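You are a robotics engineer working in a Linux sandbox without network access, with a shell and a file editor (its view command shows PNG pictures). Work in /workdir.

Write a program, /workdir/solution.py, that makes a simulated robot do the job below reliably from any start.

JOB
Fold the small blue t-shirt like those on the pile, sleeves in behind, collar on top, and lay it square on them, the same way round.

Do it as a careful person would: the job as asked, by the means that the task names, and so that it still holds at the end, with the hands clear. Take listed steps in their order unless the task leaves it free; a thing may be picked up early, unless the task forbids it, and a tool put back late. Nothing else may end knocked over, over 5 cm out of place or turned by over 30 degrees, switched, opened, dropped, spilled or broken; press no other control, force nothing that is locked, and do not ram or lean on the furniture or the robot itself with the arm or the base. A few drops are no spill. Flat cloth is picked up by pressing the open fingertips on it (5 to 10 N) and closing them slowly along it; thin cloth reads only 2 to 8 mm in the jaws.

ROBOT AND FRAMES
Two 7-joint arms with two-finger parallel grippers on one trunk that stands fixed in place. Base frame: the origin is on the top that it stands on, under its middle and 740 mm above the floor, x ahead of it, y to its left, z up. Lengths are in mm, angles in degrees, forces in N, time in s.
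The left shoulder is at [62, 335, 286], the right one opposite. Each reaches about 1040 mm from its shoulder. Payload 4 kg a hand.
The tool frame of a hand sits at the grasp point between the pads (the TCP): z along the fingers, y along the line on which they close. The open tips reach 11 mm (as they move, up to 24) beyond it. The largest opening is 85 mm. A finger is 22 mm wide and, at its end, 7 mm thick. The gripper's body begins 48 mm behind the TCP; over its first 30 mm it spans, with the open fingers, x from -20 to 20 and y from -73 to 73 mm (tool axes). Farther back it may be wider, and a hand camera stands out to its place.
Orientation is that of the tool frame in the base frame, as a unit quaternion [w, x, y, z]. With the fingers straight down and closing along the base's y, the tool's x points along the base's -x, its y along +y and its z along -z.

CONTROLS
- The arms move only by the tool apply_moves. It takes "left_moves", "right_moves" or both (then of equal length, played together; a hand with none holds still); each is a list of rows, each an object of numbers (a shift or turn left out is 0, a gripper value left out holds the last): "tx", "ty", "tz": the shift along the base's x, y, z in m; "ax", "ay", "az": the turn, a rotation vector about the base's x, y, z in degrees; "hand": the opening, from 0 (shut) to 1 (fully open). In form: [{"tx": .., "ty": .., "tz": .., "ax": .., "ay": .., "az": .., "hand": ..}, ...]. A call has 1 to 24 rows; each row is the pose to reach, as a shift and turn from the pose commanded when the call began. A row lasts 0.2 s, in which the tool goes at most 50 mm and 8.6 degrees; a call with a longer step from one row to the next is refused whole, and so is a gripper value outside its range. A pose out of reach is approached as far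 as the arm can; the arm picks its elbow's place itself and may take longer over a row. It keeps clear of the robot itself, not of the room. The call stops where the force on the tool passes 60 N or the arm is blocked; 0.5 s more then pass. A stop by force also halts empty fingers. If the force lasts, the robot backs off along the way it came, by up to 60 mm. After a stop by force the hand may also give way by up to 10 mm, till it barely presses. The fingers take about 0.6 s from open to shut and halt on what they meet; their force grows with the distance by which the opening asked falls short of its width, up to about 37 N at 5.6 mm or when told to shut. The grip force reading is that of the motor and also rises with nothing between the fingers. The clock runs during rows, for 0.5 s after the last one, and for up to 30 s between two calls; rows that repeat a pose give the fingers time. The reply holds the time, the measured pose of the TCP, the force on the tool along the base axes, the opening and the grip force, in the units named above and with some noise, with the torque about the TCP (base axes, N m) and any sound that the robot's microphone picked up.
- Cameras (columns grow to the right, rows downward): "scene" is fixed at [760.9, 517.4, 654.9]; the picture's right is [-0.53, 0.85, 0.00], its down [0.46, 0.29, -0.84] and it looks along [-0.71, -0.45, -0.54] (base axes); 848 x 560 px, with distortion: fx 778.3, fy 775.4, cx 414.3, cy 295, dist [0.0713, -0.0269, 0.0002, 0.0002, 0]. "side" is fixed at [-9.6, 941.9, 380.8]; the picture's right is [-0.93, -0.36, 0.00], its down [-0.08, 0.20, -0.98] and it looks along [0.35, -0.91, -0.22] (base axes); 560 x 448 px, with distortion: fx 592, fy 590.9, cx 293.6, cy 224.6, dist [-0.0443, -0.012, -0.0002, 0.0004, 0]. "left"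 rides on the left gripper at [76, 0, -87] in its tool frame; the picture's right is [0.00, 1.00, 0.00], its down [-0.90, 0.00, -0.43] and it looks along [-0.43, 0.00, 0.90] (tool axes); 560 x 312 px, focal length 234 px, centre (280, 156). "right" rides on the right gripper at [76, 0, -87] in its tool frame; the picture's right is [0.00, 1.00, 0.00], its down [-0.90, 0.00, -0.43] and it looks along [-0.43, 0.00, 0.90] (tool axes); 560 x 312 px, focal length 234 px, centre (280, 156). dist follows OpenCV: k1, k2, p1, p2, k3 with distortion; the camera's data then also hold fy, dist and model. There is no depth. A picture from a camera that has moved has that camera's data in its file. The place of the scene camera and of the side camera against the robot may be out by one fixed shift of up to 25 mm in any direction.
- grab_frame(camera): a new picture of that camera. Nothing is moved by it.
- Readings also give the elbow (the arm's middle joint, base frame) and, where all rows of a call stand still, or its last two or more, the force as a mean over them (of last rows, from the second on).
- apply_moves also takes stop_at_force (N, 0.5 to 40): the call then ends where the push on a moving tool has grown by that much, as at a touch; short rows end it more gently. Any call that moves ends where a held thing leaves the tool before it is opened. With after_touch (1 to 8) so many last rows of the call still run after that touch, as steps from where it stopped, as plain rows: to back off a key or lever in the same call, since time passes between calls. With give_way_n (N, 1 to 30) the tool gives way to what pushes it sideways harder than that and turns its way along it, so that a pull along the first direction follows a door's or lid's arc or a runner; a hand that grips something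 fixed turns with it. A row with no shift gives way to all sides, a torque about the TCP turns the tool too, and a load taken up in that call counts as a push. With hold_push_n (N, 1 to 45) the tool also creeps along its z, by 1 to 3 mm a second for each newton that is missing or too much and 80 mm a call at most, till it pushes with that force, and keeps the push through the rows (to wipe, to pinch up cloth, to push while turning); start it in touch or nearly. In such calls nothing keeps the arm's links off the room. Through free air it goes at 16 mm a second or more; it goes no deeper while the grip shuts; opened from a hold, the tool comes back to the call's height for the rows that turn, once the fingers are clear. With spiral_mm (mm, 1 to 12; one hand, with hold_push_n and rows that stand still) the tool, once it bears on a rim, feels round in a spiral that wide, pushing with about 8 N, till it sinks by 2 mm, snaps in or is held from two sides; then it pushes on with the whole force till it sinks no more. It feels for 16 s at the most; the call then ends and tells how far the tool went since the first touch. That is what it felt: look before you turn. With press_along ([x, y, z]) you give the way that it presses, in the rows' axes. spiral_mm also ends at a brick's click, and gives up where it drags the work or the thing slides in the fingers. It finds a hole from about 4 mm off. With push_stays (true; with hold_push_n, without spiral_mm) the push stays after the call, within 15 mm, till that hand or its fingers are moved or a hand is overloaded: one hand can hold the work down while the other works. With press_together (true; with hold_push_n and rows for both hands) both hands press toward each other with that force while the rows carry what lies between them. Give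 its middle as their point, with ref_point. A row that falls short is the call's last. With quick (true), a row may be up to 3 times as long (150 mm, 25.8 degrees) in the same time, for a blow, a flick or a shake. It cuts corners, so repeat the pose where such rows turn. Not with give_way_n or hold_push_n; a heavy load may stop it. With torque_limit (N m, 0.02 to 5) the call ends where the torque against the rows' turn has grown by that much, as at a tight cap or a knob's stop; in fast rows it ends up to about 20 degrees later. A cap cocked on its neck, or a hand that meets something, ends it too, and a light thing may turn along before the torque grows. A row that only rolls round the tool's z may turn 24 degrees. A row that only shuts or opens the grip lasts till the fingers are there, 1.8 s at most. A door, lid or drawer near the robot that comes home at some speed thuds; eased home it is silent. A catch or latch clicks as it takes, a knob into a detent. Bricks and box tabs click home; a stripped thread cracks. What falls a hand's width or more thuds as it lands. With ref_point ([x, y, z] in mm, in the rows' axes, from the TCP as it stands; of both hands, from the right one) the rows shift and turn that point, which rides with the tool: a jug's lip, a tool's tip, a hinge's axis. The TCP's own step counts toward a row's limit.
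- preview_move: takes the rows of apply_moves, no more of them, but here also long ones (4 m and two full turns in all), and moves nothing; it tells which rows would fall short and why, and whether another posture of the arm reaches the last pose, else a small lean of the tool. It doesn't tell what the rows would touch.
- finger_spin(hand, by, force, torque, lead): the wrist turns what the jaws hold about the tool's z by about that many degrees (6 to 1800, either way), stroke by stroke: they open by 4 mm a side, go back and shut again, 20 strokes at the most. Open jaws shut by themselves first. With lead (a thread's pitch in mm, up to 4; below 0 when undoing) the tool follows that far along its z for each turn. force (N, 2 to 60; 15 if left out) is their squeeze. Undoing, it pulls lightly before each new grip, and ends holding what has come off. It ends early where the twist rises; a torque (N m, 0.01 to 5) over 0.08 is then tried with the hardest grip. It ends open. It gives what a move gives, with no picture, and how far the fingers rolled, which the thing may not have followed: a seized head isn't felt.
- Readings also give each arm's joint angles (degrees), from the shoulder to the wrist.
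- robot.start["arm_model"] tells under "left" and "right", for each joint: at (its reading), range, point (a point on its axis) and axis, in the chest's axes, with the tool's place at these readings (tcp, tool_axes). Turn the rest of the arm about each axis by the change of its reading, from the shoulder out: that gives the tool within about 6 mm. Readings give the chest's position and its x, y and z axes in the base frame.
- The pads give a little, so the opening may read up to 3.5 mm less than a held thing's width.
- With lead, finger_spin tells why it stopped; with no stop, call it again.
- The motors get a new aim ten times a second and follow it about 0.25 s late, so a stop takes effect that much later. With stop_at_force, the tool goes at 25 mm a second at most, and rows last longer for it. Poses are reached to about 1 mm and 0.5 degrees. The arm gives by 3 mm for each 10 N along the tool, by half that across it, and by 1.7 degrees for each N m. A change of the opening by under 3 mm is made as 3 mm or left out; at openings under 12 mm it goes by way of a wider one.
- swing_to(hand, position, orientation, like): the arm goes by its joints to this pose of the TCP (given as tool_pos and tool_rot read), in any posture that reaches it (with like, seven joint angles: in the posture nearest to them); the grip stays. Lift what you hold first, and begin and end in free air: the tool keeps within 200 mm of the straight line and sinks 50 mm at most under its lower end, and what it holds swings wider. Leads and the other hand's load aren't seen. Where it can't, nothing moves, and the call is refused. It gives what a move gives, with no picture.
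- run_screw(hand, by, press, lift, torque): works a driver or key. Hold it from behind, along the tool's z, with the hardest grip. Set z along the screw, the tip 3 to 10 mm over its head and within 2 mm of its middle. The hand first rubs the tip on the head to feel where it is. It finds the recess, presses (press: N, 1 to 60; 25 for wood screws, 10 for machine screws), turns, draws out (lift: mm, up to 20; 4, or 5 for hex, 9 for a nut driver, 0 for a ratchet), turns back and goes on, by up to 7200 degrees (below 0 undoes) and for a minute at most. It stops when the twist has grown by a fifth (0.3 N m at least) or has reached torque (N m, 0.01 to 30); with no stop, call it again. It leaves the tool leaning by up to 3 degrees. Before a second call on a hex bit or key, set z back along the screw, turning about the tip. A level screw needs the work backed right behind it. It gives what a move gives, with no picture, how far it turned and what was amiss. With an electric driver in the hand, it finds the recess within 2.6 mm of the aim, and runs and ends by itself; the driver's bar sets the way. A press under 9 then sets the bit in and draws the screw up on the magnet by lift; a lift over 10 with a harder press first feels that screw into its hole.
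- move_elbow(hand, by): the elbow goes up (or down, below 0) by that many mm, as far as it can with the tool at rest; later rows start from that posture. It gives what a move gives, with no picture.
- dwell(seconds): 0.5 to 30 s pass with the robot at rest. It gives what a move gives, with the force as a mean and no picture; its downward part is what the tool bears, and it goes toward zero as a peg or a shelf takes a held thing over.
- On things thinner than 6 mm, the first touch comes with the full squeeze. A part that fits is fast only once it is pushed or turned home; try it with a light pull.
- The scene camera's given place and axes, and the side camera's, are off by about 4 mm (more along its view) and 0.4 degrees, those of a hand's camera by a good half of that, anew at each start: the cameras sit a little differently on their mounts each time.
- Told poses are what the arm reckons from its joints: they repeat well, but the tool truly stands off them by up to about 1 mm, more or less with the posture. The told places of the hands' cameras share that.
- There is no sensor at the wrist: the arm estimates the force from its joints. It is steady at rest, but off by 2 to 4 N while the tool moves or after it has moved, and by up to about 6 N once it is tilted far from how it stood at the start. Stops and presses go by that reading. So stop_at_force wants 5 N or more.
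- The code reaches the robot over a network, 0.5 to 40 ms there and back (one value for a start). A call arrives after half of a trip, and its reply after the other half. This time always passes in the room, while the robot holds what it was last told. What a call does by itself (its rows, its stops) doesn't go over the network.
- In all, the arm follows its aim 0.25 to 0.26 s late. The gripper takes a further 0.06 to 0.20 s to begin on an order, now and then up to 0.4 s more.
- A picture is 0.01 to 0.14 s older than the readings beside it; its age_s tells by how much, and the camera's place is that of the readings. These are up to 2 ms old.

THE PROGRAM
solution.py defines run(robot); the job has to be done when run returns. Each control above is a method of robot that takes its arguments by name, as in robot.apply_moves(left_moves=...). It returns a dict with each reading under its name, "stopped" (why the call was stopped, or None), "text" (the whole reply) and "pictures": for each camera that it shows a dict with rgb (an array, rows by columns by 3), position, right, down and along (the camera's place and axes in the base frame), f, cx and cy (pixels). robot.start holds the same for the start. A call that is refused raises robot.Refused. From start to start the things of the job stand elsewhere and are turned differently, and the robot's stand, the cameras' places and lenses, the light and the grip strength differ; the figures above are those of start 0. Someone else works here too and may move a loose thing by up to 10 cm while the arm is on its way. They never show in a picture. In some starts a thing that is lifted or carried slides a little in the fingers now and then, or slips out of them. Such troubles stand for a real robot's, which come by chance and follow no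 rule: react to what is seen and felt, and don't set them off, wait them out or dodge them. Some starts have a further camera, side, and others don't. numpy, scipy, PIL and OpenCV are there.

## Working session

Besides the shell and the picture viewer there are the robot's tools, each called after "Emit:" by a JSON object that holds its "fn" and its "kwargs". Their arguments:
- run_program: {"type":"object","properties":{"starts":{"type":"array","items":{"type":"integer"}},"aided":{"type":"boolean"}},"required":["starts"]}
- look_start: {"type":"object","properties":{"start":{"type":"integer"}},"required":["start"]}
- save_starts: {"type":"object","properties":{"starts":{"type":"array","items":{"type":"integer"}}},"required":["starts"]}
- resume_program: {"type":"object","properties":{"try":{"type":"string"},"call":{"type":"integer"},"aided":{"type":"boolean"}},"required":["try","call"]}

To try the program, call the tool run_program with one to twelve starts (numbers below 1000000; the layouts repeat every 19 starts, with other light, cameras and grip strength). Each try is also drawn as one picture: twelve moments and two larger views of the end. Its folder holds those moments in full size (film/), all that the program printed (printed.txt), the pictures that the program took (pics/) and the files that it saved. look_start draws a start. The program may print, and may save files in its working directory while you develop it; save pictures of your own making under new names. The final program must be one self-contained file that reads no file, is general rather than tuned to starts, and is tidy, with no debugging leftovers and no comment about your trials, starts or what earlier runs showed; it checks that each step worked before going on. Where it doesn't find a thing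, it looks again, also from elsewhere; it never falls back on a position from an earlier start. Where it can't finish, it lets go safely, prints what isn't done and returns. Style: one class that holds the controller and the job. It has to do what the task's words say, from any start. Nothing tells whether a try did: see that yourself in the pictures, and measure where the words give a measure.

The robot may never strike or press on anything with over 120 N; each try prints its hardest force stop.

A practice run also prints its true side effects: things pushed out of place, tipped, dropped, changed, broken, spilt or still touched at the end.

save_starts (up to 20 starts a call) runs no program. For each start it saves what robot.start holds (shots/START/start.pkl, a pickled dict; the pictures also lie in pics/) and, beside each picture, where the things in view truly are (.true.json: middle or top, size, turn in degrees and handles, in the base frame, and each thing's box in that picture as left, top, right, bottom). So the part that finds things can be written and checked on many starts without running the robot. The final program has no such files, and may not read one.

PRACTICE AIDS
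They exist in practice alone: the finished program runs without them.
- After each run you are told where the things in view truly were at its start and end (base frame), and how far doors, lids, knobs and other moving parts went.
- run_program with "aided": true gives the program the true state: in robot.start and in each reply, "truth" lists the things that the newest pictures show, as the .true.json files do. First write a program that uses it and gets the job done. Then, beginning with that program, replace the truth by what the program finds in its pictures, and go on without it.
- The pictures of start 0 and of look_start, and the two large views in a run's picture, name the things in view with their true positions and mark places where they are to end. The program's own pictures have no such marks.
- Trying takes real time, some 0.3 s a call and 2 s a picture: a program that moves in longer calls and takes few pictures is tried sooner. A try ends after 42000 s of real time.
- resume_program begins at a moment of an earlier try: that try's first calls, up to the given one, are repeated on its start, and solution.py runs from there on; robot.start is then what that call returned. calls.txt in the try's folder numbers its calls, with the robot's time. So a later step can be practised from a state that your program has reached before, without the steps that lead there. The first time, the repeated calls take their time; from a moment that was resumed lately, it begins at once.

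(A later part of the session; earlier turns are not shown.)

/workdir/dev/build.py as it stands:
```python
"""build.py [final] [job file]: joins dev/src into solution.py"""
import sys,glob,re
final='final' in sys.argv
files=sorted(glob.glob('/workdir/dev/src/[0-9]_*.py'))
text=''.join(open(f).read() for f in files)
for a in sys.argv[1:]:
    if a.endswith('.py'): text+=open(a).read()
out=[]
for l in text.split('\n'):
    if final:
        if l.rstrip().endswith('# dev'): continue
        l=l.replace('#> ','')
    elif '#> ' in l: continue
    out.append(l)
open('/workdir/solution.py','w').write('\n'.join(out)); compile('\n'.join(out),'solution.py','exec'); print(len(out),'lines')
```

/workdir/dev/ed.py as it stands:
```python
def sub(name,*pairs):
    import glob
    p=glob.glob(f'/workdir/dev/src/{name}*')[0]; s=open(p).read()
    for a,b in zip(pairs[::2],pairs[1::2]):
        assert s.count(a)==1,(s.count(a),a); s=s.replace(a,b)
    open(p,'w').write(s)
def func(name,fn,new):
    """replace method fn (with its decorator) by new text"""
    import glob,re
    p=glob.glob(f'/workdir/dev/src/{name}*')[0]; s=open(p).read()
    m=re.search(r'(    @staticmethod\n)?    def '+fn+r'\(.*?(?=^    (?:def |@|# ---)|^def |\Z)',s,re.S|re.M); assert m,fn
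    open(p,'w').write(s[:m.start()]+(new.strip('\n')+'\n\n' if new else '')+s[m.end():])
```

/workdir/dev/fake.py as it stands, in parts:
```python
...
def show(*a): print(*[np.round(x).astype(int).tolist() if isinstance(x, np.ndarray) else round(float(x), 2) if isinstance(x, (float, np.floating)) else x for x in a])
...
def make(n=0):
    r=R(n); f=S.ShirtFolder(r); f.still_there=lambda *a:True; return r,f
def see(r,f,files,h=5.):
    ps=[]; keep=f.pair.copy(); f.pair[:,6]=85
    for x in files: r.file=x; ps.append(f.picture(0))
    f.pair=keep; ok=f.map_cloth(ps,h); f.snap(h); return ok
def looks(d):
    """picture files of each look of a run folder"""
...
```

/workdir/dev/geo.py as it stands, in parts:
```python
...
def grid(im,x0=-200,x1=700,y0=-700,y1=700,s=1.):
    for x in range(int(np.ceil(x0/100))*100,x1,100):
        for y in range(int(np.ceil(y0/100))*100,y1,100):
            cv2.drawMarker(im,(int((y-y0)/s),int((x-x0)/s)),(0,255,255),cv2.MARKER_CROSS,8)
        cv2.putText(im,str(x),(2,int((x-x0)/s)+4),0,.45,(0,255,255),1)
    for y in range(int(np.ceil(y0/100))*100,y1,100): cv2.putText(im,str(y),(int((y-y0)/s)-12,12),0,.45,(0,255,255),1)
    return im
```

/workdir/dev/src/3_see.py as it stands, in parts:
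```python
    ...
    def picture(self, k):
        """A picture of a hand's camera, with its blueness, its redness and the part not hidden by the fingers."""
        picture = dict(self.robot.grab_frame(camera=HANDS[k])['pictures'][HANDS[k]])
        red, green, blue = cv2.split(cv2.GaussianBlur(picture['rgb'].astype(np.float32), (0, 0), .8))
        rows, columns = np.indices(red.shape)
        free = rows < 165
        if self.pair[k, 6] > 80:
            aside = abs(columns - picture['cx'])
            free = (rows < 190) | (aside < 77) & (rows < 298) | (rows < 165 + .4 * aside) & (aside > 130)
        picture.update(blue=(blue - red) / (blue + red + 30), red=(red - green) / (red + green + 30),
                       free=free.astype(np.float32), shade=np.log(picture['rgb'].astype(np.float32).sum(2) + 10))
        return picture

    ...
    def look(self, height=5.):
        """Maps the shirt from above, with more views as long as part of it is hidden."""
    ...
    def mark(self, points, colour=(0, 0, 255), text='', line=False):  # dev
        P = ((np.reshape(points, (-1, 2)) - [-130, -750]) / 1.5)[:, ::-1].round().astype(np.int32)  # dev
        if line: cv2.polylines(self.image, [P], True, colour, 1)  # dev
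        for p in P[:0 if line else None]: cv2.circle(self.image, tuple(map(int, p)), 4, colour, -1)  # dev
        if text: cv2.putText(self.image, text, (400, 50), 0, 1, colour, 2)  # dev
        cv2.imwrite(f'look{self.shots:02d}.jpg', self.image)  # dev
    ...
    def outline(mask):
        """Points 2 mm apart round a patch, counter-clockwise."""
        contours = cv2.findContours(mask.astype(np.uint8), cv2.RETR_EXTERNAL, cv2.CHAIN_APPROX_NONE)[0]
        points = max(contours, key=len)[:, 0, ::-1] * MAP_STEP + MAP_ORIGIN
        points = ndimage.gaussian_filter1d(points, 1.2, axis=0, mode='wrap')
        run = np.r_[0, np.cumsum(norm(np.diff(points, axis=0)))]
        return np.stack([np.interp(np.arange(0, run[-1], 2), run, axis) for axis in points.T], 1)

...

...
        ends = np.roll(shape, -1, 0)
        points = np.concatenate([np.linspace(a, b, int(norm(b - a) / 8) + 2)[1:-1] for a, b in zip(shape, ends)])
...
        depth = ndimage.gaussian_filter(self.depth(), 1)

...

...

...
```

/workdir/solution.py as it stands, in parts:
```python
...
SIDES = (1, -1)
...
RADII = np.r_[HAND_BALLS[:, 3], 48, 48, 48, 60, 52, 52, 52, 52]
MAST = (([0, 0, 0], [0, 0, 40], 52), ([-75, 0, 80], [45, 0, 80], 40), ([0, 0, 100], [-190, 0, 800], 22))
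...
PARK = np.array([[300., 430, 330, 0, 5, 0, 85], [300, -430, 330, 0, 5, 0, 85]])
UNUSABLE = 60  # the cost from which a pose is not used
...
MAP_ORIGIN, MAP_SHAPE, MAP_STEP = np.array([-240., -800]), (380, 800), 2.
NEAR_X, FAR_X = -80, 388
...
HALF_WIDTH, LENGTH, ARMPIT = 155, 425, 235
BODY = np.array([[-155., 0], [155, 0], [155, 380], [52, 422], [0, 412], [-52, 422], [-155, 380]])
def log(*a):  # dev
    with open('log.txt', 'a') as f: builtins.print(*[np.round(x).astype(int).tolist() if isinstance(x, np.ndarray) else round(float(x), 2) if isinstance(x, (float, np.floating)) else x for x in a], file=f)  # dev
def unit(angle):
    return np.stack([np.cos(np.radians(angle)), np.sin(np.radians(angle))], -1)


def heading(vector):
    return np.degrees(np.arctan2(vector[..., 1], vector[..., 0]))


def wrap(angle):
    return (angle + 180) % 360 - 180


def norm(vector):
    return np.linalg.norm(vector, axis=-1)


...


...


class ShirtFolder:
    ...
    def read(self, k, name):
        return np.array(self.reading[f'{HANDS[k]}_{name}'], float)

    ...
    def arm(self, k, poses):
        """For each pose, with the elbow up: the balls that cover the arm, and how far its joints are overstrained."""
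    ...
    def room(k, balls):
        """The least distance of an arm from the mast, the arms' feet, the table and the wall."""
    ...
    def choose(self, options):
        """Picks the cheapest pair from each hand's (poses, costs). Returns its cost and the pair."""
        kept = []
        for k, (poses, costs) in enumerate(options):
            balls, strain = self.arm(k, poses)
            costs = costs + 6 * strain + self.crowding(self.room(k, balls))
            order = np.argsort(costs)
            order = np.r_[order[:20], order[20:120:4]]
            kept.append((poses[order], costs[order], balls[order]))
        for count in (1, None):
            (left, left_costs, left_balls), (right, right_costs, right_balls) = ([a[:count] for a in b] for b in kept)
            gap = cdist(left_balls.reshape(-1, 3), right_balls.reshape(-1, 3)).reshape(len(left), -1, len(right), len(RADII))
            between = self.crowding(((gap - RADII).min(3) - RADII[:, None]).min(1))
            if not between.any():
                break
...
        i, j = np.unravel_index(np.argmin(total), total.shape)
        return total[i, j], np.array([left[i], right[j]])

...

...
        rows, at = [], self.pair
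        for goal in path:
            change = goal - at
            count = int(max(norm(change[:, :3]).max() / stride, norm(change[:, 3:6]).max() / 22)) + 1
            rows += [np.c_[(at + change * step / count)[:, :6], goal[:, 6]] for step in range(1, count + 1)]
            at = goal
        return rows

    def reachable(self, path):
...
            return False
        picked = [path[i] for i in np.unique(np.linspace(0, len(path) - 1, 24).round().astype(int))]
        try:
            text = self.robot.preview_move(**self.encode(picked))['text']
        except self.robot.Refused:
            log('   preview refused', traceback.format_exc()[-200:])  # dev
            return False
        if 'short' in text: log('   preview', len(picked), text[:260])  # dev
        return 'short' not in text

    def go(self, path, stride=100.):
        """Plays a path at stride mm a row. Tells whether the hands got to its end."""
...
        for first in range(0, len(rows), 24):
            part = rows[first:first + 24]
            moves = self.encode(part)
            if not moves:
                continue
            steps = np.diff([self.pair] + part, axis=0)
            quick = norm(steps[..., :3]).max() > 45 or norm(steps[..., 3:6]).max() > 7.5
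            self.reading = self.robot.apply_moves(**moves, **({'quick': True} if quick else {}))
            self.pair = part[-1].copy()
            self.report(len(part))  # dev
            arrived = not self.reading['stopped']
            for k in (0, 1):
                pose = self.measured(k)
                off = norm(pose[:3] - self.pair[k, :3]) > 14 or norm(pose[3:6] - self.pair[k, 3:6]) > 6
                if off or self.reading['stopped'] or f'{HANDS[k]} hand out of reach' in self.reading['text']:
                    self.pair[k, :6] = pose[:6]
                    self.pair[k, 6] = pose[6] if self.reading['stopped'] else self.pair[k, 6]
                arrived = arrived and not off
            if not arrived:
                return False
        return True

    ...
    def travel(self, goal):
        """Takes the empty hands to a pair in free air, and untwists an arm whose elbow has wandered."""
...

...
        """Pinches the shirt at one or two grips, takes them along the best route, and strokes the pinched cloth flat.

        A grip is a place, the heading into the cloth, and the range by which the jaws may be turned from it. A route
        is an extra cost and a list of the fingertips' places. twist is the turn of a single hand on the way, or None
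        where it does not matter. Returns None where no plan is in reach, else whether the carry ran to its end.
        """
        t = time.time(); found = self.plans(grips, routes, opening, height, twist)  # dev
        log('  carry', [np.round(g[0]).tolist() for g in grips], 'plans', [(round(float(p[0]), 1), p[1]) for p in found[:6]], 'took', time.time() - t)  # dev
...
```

View /workdir/pics/m.png

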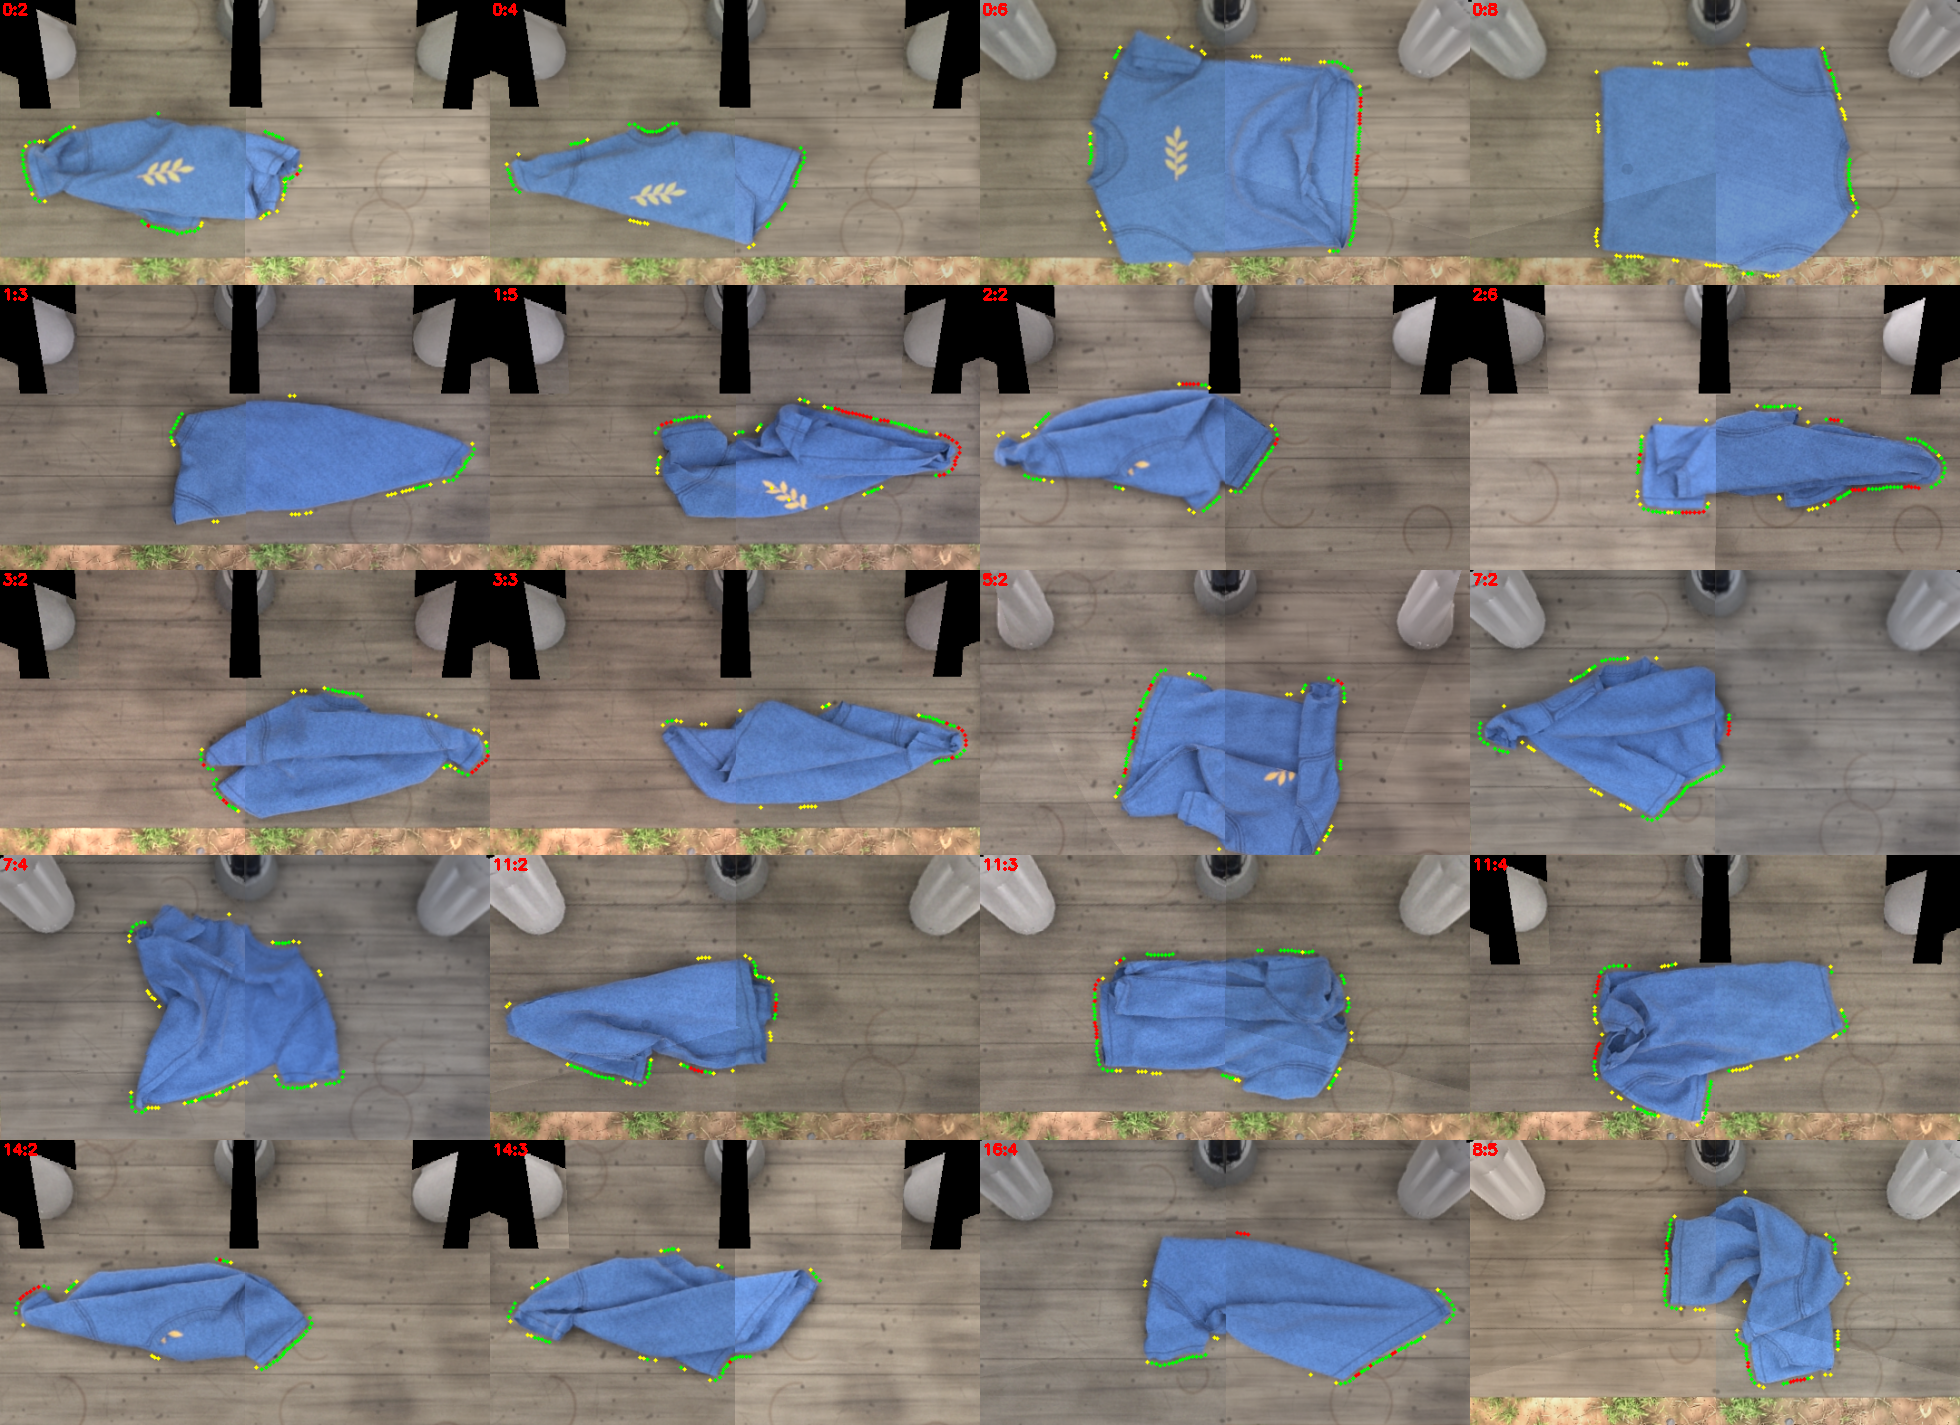

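```bash
cd /workdir/dev
python3 - <<'E'
from ed import *
sub('1',"VIEW = np.array([[225., 150, 262, 0, 18, 0, 85], [225, -150, 262, 0, 18, 0, 85]])","VIEW = np.array([[225., 130, 310, 0, 16, 0, 85], [225, -130, 310, 0, 16, 0, 85]])")
sub('3',"aside < 74","aside < 77")
sub('2',"""    def reachable(self, path):
""","""    def in_rows(self, path, stride):
        rows, at = [], self.pair
        for goal in path:
            change = goal - at
            count = int(max(norm(change[:, :3]).max() / stride, norm(change[:, 3:6]).max() / 22)) + 1
            rows += [np.c_[(at + change * step / count)[:, :6], goal[:, 6]] for step in range(1, count + 1)]
            at = goal
        return rows

    def reachable(self, path):
        \"\"\"Tells whether the arms can follow a path, clear of each other and of the room.\"\"\"
        rows = np.array(self.in_rows(path, 25))
        left, right = (self.arm(k, rows[:, k])[0] for k in (0, 1))
        between = norm(left[:, :, None] - right[:, None]) - RADII - RADII[:, None]
        log('   gaps', between.min(), self.room(0, left).min(), self.room(1, right).min())  # dev
        if min(between.min(), self.room(0, left).min(), self.room(1, right).min()) < 0:
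            return False
""","""        rows, at = [], self.pair
        for goal in path:
            change = goal - at
            count = int(max(norm(change[:, :3]).max() / stride, norm(change[:, 3:6]).max() / 22)) + 1
            rows += [np.c_[(at + change * step / count)[:, :6], goal[:, 6]] for step in range(1, count + 1)]
            at = goal
        for first""","""        rows = self.in_rows(path, stride)
        for first""","""        total = left_costs[:, None] + right_costs + between
""","""        crossed = abs(wrap(heading(left[0] - right[0]) - 90)) > 115
        total = left_costs[:, None] + right_costs + between + UNUSABLE * crossed
""")
sub('1','''def norm(vector):
    return np.linalg.norm(vector, axis=-1)
''','''def norm(vector):
    return np.linalg.norm(vector, axis=-1)


def placed(points, frame):
    """Points given across and along a frame (x, y, heading), on the table."""
    return frame[:2] + np.asarray(points) @ unit(frame[2] - np.array([90, 0]))


def within(places, frame):
    """Places on the table, across and along a frame."""
    return (places - frame[:2]) @ unit(frame[2] - np.array([90, 0])).T
''')
func('5','fit','')
s=open('src/3_see.py').read()
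s+='''    def fit(self, shape, frame, use=None):
        """Fits a polygon's edge to the shirt's outline. Returns its frame, points of the edge, and how deep each lies."""
        ends = np.roll(shape, -1, 0)
        points = np.concatenate([np.linspace(a, b, int(norm(b - a) / 8) + 2)[1:-1] for a, b in zip(shape, ends)])
        used = points if use is None else points[use(*points.T)]
        depth = ndimage.gaussian_filter(self.depth(), 1)

        def misfit(change, points):
            index = (placed(points, frame + change / [1, 1, 3]) - MAP_ORIGIN) / MAP_STEP
            return ndimage.map_coordinates(depth, index.T, order=1, mode='nearest')

        for scale in (20, 3):
            frame = frame + least_squares(misfit, np.zeros(3), args=(used,), loss='cauchy', f_scale=scale).x / [1, 1, 3]
        return frame, points, misfit(np.zeros(3), points)

    def locate(self, shape, angle, use=None):
        """As fit, for a shirt that points roughly along a heading and may lie anywhere."""
        frame = np.r_[self.grid[self.cloth].mean(0), angle]
        frame[:2] = placed(-(shape.min(0) + shape.max(0)) / 2, frame)
        return self.fit(shape, frame, use)

'''
open('src/3_see.py','w').write(s)
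sub('4',"""    def carry(self, grips, routes, stroke=36., opening=40., height=0., stride=60., twist=0.):""","""    def carry(self, grips, routes, stroke=36., opening=36., height=0., stride=60., twist=0.):""")
E
cat > src/6_fold.py <<'E'
    # ------------------------------------------------------------------ folding

    @staticmethod
    def trimmed(low=-HALF_WIDTH, high=HALF_WIDTH, start=0.):
        """The outline of the shirt's body between two lines along it, from a line across it up to the collar."""
        top = BODY[:1:-1]
        shape = np.clip(BODY, [low, start], [high, LENGTH])
        shape[2:, 1] = np.interp(shape[2:, 0], *top.T)
        return shape

    @staticmethod
    def arch(start, end, height):
        """The route on which pinched places are drawn taut, then swung over a fold and set down at a height."""
        rise = .42 * norm(end - start)
        steps = np.linspace(-1, 1, 7 if rise.max() < 100 else 9)
        return [np.c_[(start + end + t * (end - start)) / 2, np.interp(t, [-1, 1], [10, height]) + rise * (1 - abs(t) ** 1.4)]
                for t in steps]

    def fold_side(self, frame, side, line, middle_x):
        """Folds one side with its sleeve over a line along the shirt, having drawn the shirt's middle toward middle_x."""
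        inward, opening = frame[2] + 90 * side, 32
        local = within(self.pinchable(11), frame)
        local = local[(local[:, 1] > ARMPIT + 45) & (local[:, 1] < LENGTH - 60)]
        places = np.array([self.inset(placed([side * HALF_WIDTH, 2], frame), 11),
                           placed(local[np.argmax(local @ [side, .5])], frame)])
        held = within(places + opening / 2 * unit(inward), frame)
        folded = np.c_[side * (2 * line + 4) - held[:, 0], held[:, 1]]
        routes = []
        for share in (1, .6, .3, 0):
            goal = np.r_[frame[:2], frame[2] + share * np.clip(wrap(2 * frame[2] - 180) / -2, -8, 8)]
            goal[:2] += placed([0, LENGTH / 2], frame) - placed([0, LENGTH / 2], goal)
            goal[0] += share * (middle_x - placed([0, LENGTH / 2], goal)[0])
            goal[:2] -= unit(inward) * max(0, ((placed(held, goal) - places) @ unit(inward)).max() + 3)
            routes.append((12 * (1 - share), [np.c_[places, [12, 12]]] + self.arch(placed(held, goal), placed(folded, goal), 9)))
        grips = [(places[0], inward, sorted((15 * side, -45 * side))), (places[1], inward, (-40, 40))]
        return self.carry(grips, routes, stroke=32, opening=opening, stride=30)

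    def fold_across(self, frame, width, line):
        """Folds the collar half of the strip over its hem half."""
        inward, opening = frame[2] + 180, 44
        across = (width / 2 - 22) * np.array(SIDES)
        places = np.array([self.inset(p, 15) for p in placed(np.c_[across, np.interp(across, *BODY[:1:-1].T) - 17], frame)])
        held = within(places, frame)
        folded = np.c_[held[:, 0], 2 * (line + opening / 2) + 8 - held[:, 1]]
        route = self.arch(places, placed(folded, frame), 15)
        return self.carry([(place, inward, (-25, 25)) for place in places], [(0, route)], 42, opening, 1.5, 45)

    def fold(self, frame, width, length):
        inner = -1 if placed([1, 0], frame)[0] > frame[0] else 1
        log('fold 1', self.fold_side(frame, inner, width / 2, 208))
        self.look()
        shape = self.trimmed(*sorted((inner * width / 2, -inner * HALF_WIDTH)))
        frame, points, misfit = self.locate(shape, frame[2], lambda u, v: (inner * u < width / 2 - 1) & ((v < ARMPIT - 30) | (abs(u) < 135)))
        self.mark(placed(shape, frame), (0, 255, 255), line=True); log('half', frame, misfit[::2])  # dev
        log('fold 2', self.fold_side(frame, -inner, width / 2, 275))
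        self.look(8)
        shape = self.trimmed(-width / 2, width / 2)
        frame, points, misfit = self.locate(shape, frame[2])
        self.mark(placed(shape, frame), (0, 255, 255), line=True); log('strip', frame, misfit[::2])  # dev
        log('fold 3', self.fold_across(frame, width, LENGTH - length + 4))
        self.look(14)
        shape = self.trimmed(-width / 2, width / 2, LENGTH - length + 4)
        frame, points, misfit = self.locate(shape, frame[2] + 180)
        self.mark(placed(shape, frame), (0, 255, 255), line=True); log('packet', frame, misfit[::2])  # dev

E
python3 - <<'E'
from ed import *
func('3','inset','''
    def pinchable(self, depth):
        """The places that lie so deep inside the shirt, where the table bears a pinch."""
        places = self.grid[(self.depth() >= depth) & (self.grid[..., 0] >= NEAR_X) & (self.grid[..., 0] <= FAR_X)]
        if not len(places):
            raise RuntimeError('the shirt lies out of reach')
        return places

    def inset(self, point, depth=13.):
        places = self.pinchable(depth)
        return places[np.argmin(norm(places - point))]
''')
E
cat > job_fold.py <<'E'
def run(robot):
    f = ShirtFolder(robot)
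    try:
        f.look()
        use = lambda u, v: (v < ARMPIT - 30) | (abs(u) < 135)
        frame, points, misfit = min((f.locate(BODY, a, use) for a in (90, -90)), key=lambda t: np.minimum(abs(t[2][use(*t[1].T)]), 15).mean())
        f.mark(placed(BODY, frame), (0, 255, 255), line=True); log('flat', frame, misfit[::2])
        f.fold(frame, 189, 229)
    except Exception: log(traceback.format_exc()); print(traceback.format_exc()[-300:])
E
python3 build.py job_fold.py; cat > /tmp/a.py <<'E'
import sys,glob; sys.path.insert(0,'/workdir/dev')
from fake import *
from solution import *
for s,n in((14,5),(5,5)):
    r,f=make(0); f.report=lambda n: print('   ',n,r.d['text']) if r.d['text'] else None
    f.travel(VIEW); see(r,f,looks(f'/workdir/runs/007_start{s}')[n-1])
    use = lambda u, v: (v < ARMPIT - 30) | (abs(u) < 135)
    frame, points, misfit = min((f.locate(BODY, a, use) for a in (90, -90)), key=lambda t: np.minimum(abs(t[2][use(*t[1].T)]), 15).mean())
    show(frame,misfit[::2])
    inner = -1 if placed([1, 0], frame)[0] > frame[0] else 1
    print(f.fold_side(frame,inner,94.5,208)); f.travel(VIEW)
    print(f.fold_side(frame,-inner,94.5,275)); f.travel(VIEW)
    print(f.fold_across(frame,189,200))
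E
python3 /tmp/a.py; tail -3 ../runs/007_start14/calls.txt ../runs/007_start11/calls.txt 2>/dev/null || (tail -n 3 ../runs/007_start14/calls.txt ../runs/007_start11/calls.txt | cut -c1-150)
```

```text
790 lines
LOOK 1 area 135692 motif 0 clock 2.5
[245, -192, 90] [-6, -5, -1, 0, 2, 1, 1, 0, 0, -1, -2, -3, -3, -3, -3, -3, -3, -1, 4, 1, -1, -1, 1, 1, 1, 2, 3, 3, 2, 2, 2, 4, 4, 4, 5, 12, 19, 24, 28, 33, 32, 18, 3, -4, -3, -3, -3, -4, -6, -2, 0, 2, 5, 6, 9, -2, -2, -2, -2, -3, -5, -7, 4, 16, 27, 39, 49, 34, 18, 3, 0, 2, 4, 4, 4, 5, 6, 6, 7, 9, 9, 9, 11, 10, 8]
  carry [[92.0, -174.0], [48.0, 146.0]] plans [(10.4, [1, 0]), (15.1, [1, 0]), (18.7, [1, 0]), (22.3, [1, 0])] took 0.5
   gaps 37.21 19.54 22.58
True
  carry [[388.0, -184.0], [388.0, 172.0]] plans [(0.0, [1, 0]), (0.0, [1, 0]), (0.0, [1, 0]), (0.0, [1, 0]), (4.8, [1, 0]), (4.8, [1, 0])] took 1.29
   gaps 137.38 55.08 52.59
True
  carry [[320.0, 200.0], [176.0, 204.0]] plans [(0.3, [0, 1]), (2.4, [0, 1]), (2.5, [0, 1]), (4.8, [0, 1]), (11.8, [1, 0]), (59.7, [1, 0])] took 0.97
   gaps 16.28 74.43 34.88
True
LOOK 1 area 133924 motif 0 clock 2.5
[248, 185, -94] [2, 1, 1, -1, 0, -1, -2, -1, -4, -5, -5, -4, -3, -2, -1, 2, 3, 5, 7, 7, 5, 6, 7, 8, 8, 8, 9, 10, 9, 10, 9, 10, 9, 9, 11, 20, 24, 28, 31, 31, 29, 15, 1, -5, -4, -3, -3, -3, -3, 3, 3, 5, 7, 8, 10, -1, -1, -1, -1, -2, -4, -6, 5, 17, 27, 29, 25, 20, 11, -1, -4, -2, 0, 1, 2, 2, 1, 2, 1, 2, 1, 2, 1, 0, -1]
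  carry [[98.0, 190.0], [52.0, -154.0]] plans [(9.0, [0, 1]), (13.8, [0, 1]), (17.4, [0, 1]), (21.0, [0, 1])] took 0.49
   gaps 45.45 19.1 16.44
True
  carry [[388.0, 166.0], [388.0, -174.0]] plans [(0.0, [0, 1]), (0.0, [0, 1]), (0.0, [0, 1]), (0.0, [0, 1]), (4.8, [0, 1]), (4.8, [0, 1])] took 1.75
   gaps 136.13 55.46 32.82
True
  carry [[152.0, -204.0], [294.0, -214.0]] plans [(0.6, [0, 1]), (2.9, [0, 1]), (3.1, [0, 1]), (6.4, [0, 1]), (12.8, [1, 0]), (59.9, [1, 0])] took 1.03
   gaps 20.1 42.3 74.32
True
==> ../runs/007_start14/calls.txt <==
60 116.9 s apply_moves
61 116.9 s grab_frame
62 116.9 s grab_frame

==> ../runs/007_start11/calls.txt <==
119 224.2 s apply_moves
120 226.9 s apply_moves
121 228.4 s apply_moves
```

```bash
cd /workdir/dev; cat src/1_head.py src/2_arms.py
```

```text
"""Folds the blue t-shirt and lays it on the pile of folded ones.

The shirt is spread out face down, both sides are folded in with their sleeves, the collar half is
folded over the hem half, and the packet is carried to the pile. Every step is planned from new
pictures of the hand cameras and checked in the next ones.

Lengths are in mm, angles in degrees. A hand's pose is a vector of seven numbers: the place of its
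shut fingertips (x, y, z), the heading on which its camera stands out, the lean of its fingers
toward x and y, and its opening. A pair holds the poses of the left and the right hand.
"""
import itertools
import builtins, time, traceback  # dev

import cv2
import numpy as np
from scipy import ndimage
from scipy.optimize import least_squares
from scipy.spatial.distance import cdist
from scipy.spatial.transform import Rotation

# The robot.
HANDS = ('left', 'right')
SIDES = (1, -1)
SHOULDERS = np.array([[60., 330, 286], [60, -330, 286]])
UPPER_ARM, FOREARM, WRIST_TO_TIP, TCP_TO_TIP = 421, 314, 334, 24
HAND_BALLS = np.array([  # x, y, z from the fingertips, radius, growth of y with the opening
    [0, 6, -20, 13, .5], [0, -6, -20, 13, -.5], [0, 25, -79, 24, .25], [0, -25, -79, 24, -.25],
    [0, 0, -134, 44, 0], [-38, 0, -129, 26, 0], [76, 0, -111, 24, 0], [48, 0, -170, 36, 0],
    [0, 0, -195, 42, 0], [0, 0, -260, 45, 0], [0, 0, -334, 55, 0]])
RADII = np.r_[HAND_BALLS[:, 3], 48, 48, 48, 60, 52, 52, 52, 52]
MAST = (([0, 0, 0], [0, 0, 40], 52), ([-75, 0, 80], [45, 0, 80], 40), ([0, 0, 100], [-190, 0, 800], 22))
VIEW = np.array([[225., 130, 310, 0, 16, 0, 85], [225, -130, 310, 0, 16, 0, 85]])
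PARK = np.array([[300., 430, 330, 0, 5, 0, 85], [300, -430, 330, 0, 5, 0, 85]])
UNUSABLE = 60  # the cost from which a pose is not used

# The map of the table, and the part of it that the hands work on.
MAP_ORIGIN, MAP_SHAPE, MAP_STEP = np.array([-240., -800]), (380, 800), 2.
NEAR_X, FAR_X = -80, 388

# The shirt: across from its middle, and along from its hem.
HALF_WIDTH, LENGTH, ARMPIT = 155, 425, 235
BODY = np.array([[-155., 0], [155, 0], [155, 380], [52, 422], [0, 412], [-52, 422], [-155, 380]])


def log(*a):  # dev
    with open('log.txt', 'a') as f: builtins.print(*[np.round(x).astype(int).tolist() if isinstance(x, np.ndarray) else round(float(x), 2) if isinstance(x, (float, np.floating)) else x for x in a], file=f)  # dev
def unit(angle):
    return np.stack([np.cos(np.radians(angle)), np.sin(np.radians(angle))], -1)


def heading(vector):
    return np.degrees(np.arctan2(vector[..., 1], vector[..., 0]))


def wrap(angle):
    return (angle + 180) % 360 - 180


def norm(vector):
    return np.linalg.norm(vector, axis=-1)


def placed(points, frame):
    """Points given across and along a frame (x, y, heading), on the table."""
    return frame[:2] + np.asarray(points) @ unit(frame[2] - np.array([90, 0]))


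def within(places, frame):
    """Places on the table, across and along a frame."""
    return (places - frame[:2]) @ unit(frame[2] - np.array([90, 0])).T


class ShirtFolder:
    def __init__(self, robot):
        self.robot = robot
        self.reading = robot.start
        self.pair = np.array([self.measured(k) for k in (0, 1)])
        self.grid = np.stack(np.indices(MAP_SHAPE), -1) * MAP_STEP + MAP_ORIGIN
        self.pictures = []
        self.cloth = self.motif = None
        self.t0 = time.time(); self.shots = 0; self.marks = []  # dev

    # ------------------------------------------------------------------ the arms' geometry

    @staticmethod
    def rotation(pose):
        lean = np.stack([pose[..., 5], -pose[..., 4], 0 * pose[..., 4]], -1)
        down = 180 * np.concatenate([unit(pose[..., 3] / 2), 0 * pose[..., :1]], -1)
        return Rotation.from_rotvec(lean, degrees=True) * Rotation.from_rotvec(down, degrees=True)

    def tool_point(self, pose):
        return pose[:3] - self.rotation(pose).apply([0, 0, TCP_TO_TIP])

    def read(self, k, name):
        return np.array(self.reading[f'{HANDS[k]}_{name}'], float)

    def measured(self, k):
        axes = Rotation.from_quat(np.roll(self.read(k, 'tool_rot'), -1)).as_matrix()
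        tip = self.read(k, 'tool_pos') + TCP_TO_TIP * axes[:, 2]
        lean = np.degrees(np.arccos(np.clip(-axes[2, 2], -1, 1))) * unit(heading(axes[:, 2]))
        camera = heading(Rotation.from_rotvec([-lean[1], lean[0], 0], degrees=True).apply(axes[:, 0]))
        rough = heading(tip - SHOULDERS[k]) - SIDES[k] * self.read(k, 'joint angles')[6]
        return np.r_[tip, rough + wrap(camera - rough), lean, self.read(k, 'width')]

    def arm(self, k, poses):
        """For each pose, with the elbow up: the balls that cover the arm, and how far its joints are overstrained."""
        axes = self.rotation(poses).as_matrix()
        fingers = axes[:, :, 2]
        wrist = poses[:, :3] - WRIST_TO_TIP * fingers
        span = wrist - SHOULDERS[k]
        radius, reach, out = norm(span[:, :2]), norm(span), unit(heading(span))
        rise = np.arctan2(span[:, 2], radius) + np.arccos(
            np.clip((reach ** 2 + UPPER_ARM ** 2 - FOREARM ** 2) / (2 * reach * UPPER_ARM), -1, 1))
        elbow = SHOULDERS[k] + UPPER_ARM * np.c_[out * np.cos(rise)[:, None], np.sin(rise)]
        fore = (wrist - elbow) / norm(wrist - elbow)[:, None]
        in_tool = np.einsum('ni,nij->nj', fore, axes)
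        bend = np.degrees(np.arccos(np.clip(in_tool[:, 2], -1, 1)))
        flex = np.degrees(np.arcsin(np.clip((np.cross(fore, fingers)[:, :2] * unit(heading(span) + 90)).sum(1), -1, 1)))
        rough = poses[:, 3] - heading(span)
        roll = rough + wrap(heading(in_tool) - rough)
        strain = np.maximum(0, [254 - reach, reach - 712, 70 - radius, 4 * (bend - 110), 4 * (10 - flex),
                                4 * (abs(roll) - 160), 4 * (abs(heading(span)) - 150)]).sum(0)
        local = HAND_BALLS[:, :3] + poses[:, 6, None, None] * np.outer(HAND_BALLS[:, 4], [0, 1, 0])
        links = [wrist + (elbow - wrist) * t for t in (.25, .5, .75, 1)]
        links += [elbow + (SHOULDERS[k] - elbow) * t for t in (.2, .4, .6, .8)]
        hand = poses[:, None, :3] + np.einsum('nij,nmj->nmi', axes, local)
        return np.concatenate([hand, np.stack(links, 1)], 1), strain

    @staticmethod
    def room(k, balls):
        """The least distance of an arm from the mast, the arms' feet, the table and the wall."""
        def gaps(start, end, radius):
            start, way = np.array(start, float), np.subtract(end, start)
            along = np.clip((balls - start) @ way / (way @ way), 0, 1)
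            return norm(balls - start - along[..., None] * way) - radius - RADII

        found = [gaps(*part).min(1) for part in MAST]
        for j, top in enumerate(SHOULDERS):
            count = len(HAND_BALLS) if j == k else len(RADII)
            found.append(gaps(top * [1, 1, 0], top, 50)[:, :count].min(1))
            found.append(gaps(top - [0, 0, 10], top, 72)[:, :count].min(1))
        found.append((balls[:, 4:, 2] - RADII[4:]).min(1))
        found.append((510 - balls[..., 0] - RADII).min(1))
        found.append((balls[..., 0] - RADII + 280).min(1))
        return np.min(found, 0)

    @staticmethod
    def crowding(gap):
        return (np.maximum(0, 22 - gap) / 7) ** 2 + 10 * np.maximum(0, 5 - gap)

    def choose(self, options):
        """Picks the cheapest pair from each hand's (poses, costs). Returns its cost and the pair."""
        kept = []
        for k, (poses, costs) in enumerate(options):
            balls, strain = self.arm(k, poses)
            costs = costs + 6 * strain + self.crowding(self.room(k, balls))
            order = np.argsort(costs)
            order = np.r_[order[:20], order[20:120:4]]
            kept.append((poses[order], costs[order], balls[order]))
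        for count in (1, None):
            (left, left_costs, left_balls), (right, right_costs, right_balls) = ([a[:count] for a in b] for b in kept)
            gap = cdist(left_balls.reshape(-1, 3), right_balls.reshape(-1, 3)).reshape(len(left), -1, len(right), len(RADII))
            between = self.crowding(((gap - RADII).min(3) - RADII[:, None]).min(1))
            if not between.any():
                break
        crossed = abs(wrap(heading(left[0] - right[0]) - 90)) > 115
        total = left_costs[:, None] + right_costs + between + UNUSABLE * crossed
        i, j = np.unravel_index(np.argmin(total), total.shape)
        return total[i, j], np.array([left[i], right[j]])

    def leaned(self, pair):
        """The pair with the fingers leaned as little away from the wish as reach and room allow, and its cost."""
        changes = np.array(list(itertools.product(range(-45, 46, 5), repeat=2)), float)
        costs = (norm(changes) / 20) ** 2
        return self.choose([(pose + np.pad(changes, ((0, 0), (4, 1))), costs) for pose in pair])

    def way(self, start, goal):
        """Pairs that lead through free air from start to goal."""
        change = goal - start
        count = int(max(norm(change[:, :3]).max() / 110, abs(change[:, 3]).max() / 44)) + 1
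        apart = min(norm(pair[0, :2] - pair[1, :2]) for pair in (start, goal))
        path = []
        for step in range(1, count):
            pair = start + change * step / count
            between = pair[0, :2] - pair[1, :2]
            pair[:, :2] += np.outer(SIDES, between) * max(0, min(apart, 300) / norm(between) - 1) / 2
            path.append(self.leaned(pair)[1])
        return path + [goal]

    # ------------------------------------------------------------------ moving

    def encode(self, path):
        """The rows of a path, for the hands that move in it."""
        moves = {}
        for k, start in enumerate(self.pair):
            if all(np.allclose(pair[k], start) for pair in path):
                continue
            rows, opening = [], start[6]
            for pair in path:
                shift = (self.tool_point(pair[k]) - self.tool_point(start)) / 1000
                turn = (self.rotation(pair[k]) * self.rotation(start).inv()).as_rotvec(degrees=True)
                rows.append(dict(zip(('tx', 'ty', 'tz', 'ax', 'ay', 'az'), np.r_[shift, turn].tolist())))
                if pair[k, 6] != opening:
                    opening = pair[k, 6]
                    rows[-1]['hand'] = float(np.clip(opening / 85, 0, 1))
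            moves[HANDS[k] + '_moves'] = rows
        return moves

    def in_rows(self, path, stride):
        rows, at = [], self.pair
        for goal in path:
            change = goal - at
            count = int(max(norm(change[:, :3]).max() / stride, norm(change[:, 3:6]).max() / 22)) + 1
            rows += [np.c_[(at + change * step / count)[:, :6], goal[:, 6]] for step in range(1, count + 1)]
            at = goal
        return rows

    def reachable(self, path):
        """Tells whether the arms can follow a path, clear of each other and of the room."""
        rows = np.array(self.in_rows(path, 25))
        left, right = (self.arm(k, rows[:, k])[0] for k in (0, 1))
        between = norm(left[:, :, None] - right[:, None]) - RADII - RADII[:, None]
        log('   gaps', between.min(), self.room(0, left).min(), self.room(1, right).min())  # dev
        if min(between.min(), self.room(0, left).min(), self.room(1, right).min()) < 0:
            return False
        picked = [path[i] for i in np.unique(np.linspace(0, len(path) - 1, 24).round().astype(int))]
        try:
            text = self.robot.preview_move(**self.encode(picked))['text']
        except self.robot.Refused:
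            log('   preview refused', traceback.format_exc()[-200:])  # dev
            return False
        if 'short' in text: log('   preview', len(picked), text[:260])  # dev
        return 'short' not in text

    def go(self, path, stride=100.):
        """Plays a path at stride mm a row. Tells whether the hands got to its end."""
        rows = self.in_rows(path, stride)
        for first in range(0, len(rows), 24):
            part = rows[first:first + 24]
            moves = self.encode(part)
            if not moves:
                continue
            steps = np.diff([self.pair] + part, axis=0)
            quick = norm(steps[..., :3]).max() > 45 or norm(steps[..., 3:6]).max() > 7.5
            self.reading = self.robot.apply_moves(**moves, **({'quick': True} if quick else {}))
            self.pair = part[-1].copy()
            self.report(len(part))  # dev
            arrived = not self.reading['stopped']
            for k in (0, 1):
                pose = self.measured(k)
                off = norm(pose[:3] - self.pair[k, :3]) > 14 or norm(pose[3:6] - self.pair[k, 3:6]) > 6
                if off or self.reading['stopped'] or f'{HANDS[k]} hand out of reach' in self.reading['text']:
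                    self.pair[k, :6] = pose[:6]
                    self.pair[k, 6] = pose[6] if self.reading['stopped'] else self.pair[k, 6]
                arrived = arrived and not off
            if not arrived:
                return False
        return True

    def report(self, n):  # dev
        r = self.reading; log(f"  [{r['clock']:.1f}] rows {n} real {time.time() - self.t0:.0f}", r['stopped'] or '')  # dev
        for k in (0, 1): log('     ', HANDS[k][0], self.pair[k], 'err', (self.measured(k) - self.pair[k])[:4], 'F', self.read(k, 'wrist_force'), 'w', r[HANDS[k] + '_width'], 'q', self.read(k, 'joint angles'), 'el', self.read(k, 'elbow'))  # dev
        for l in r['text'].split('\n'):  # dev
            if l and not l.startswith(('left_', 'right_', 'chest', 'clock', 'stopped', 'hardest', 'stops so')) and 'joints allow' not in l: log('     !', l[:250])  # dev
    def swing(self, k, pose):
        """Takes an arm to a pose by its joints, into the posture with the elbow up."""
        out = heading(pose[:3] - self.rotation(pose).apply([0, 0, WRIST_TO_TIP]) - SHOULDERS[k])
        like = np.array([-SIDES[k] * out, -10, 0, 110, 0, 65, -SIDES[k] * (pose[3] - out)])
        try:
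            self.reading = self.robot.swing_to(hand=HANDS[k], position=self.tool_point(pose).tolist(), like=like.tolist(),
                                               orientation=np.roll(self.rotation(pose).as_quat(), 1).tolist())
        except self.robot.Refused:
            log('   swing refused', traceback.format_exc()[-200:])  # dev
            return
        self.pair[k] = self.measured(k)
        self.report('swing')  # dev

    def travel(self, goal):
        """Takes the empty hands to a pair in free air, and untwists an arm whose elbow has wandered."""
        if not self.go(self.way(self.pair, goal)):
            for k in np.argsort(-self.pair[:, 1] * SIDES):
                self.swing(k, PARK[k])
            self.go(self.way(self.pair, goal))
        for k in (0, 1):
            if abs(self.read(k, 'joint angles')[2]) > 40:
                self.swing(k, goal[k] + [0, 0, 30, 0, 0, 0, 0])
        if not self.go([goal]):
            raise RuntimeError('the arms do not get where they should')
```

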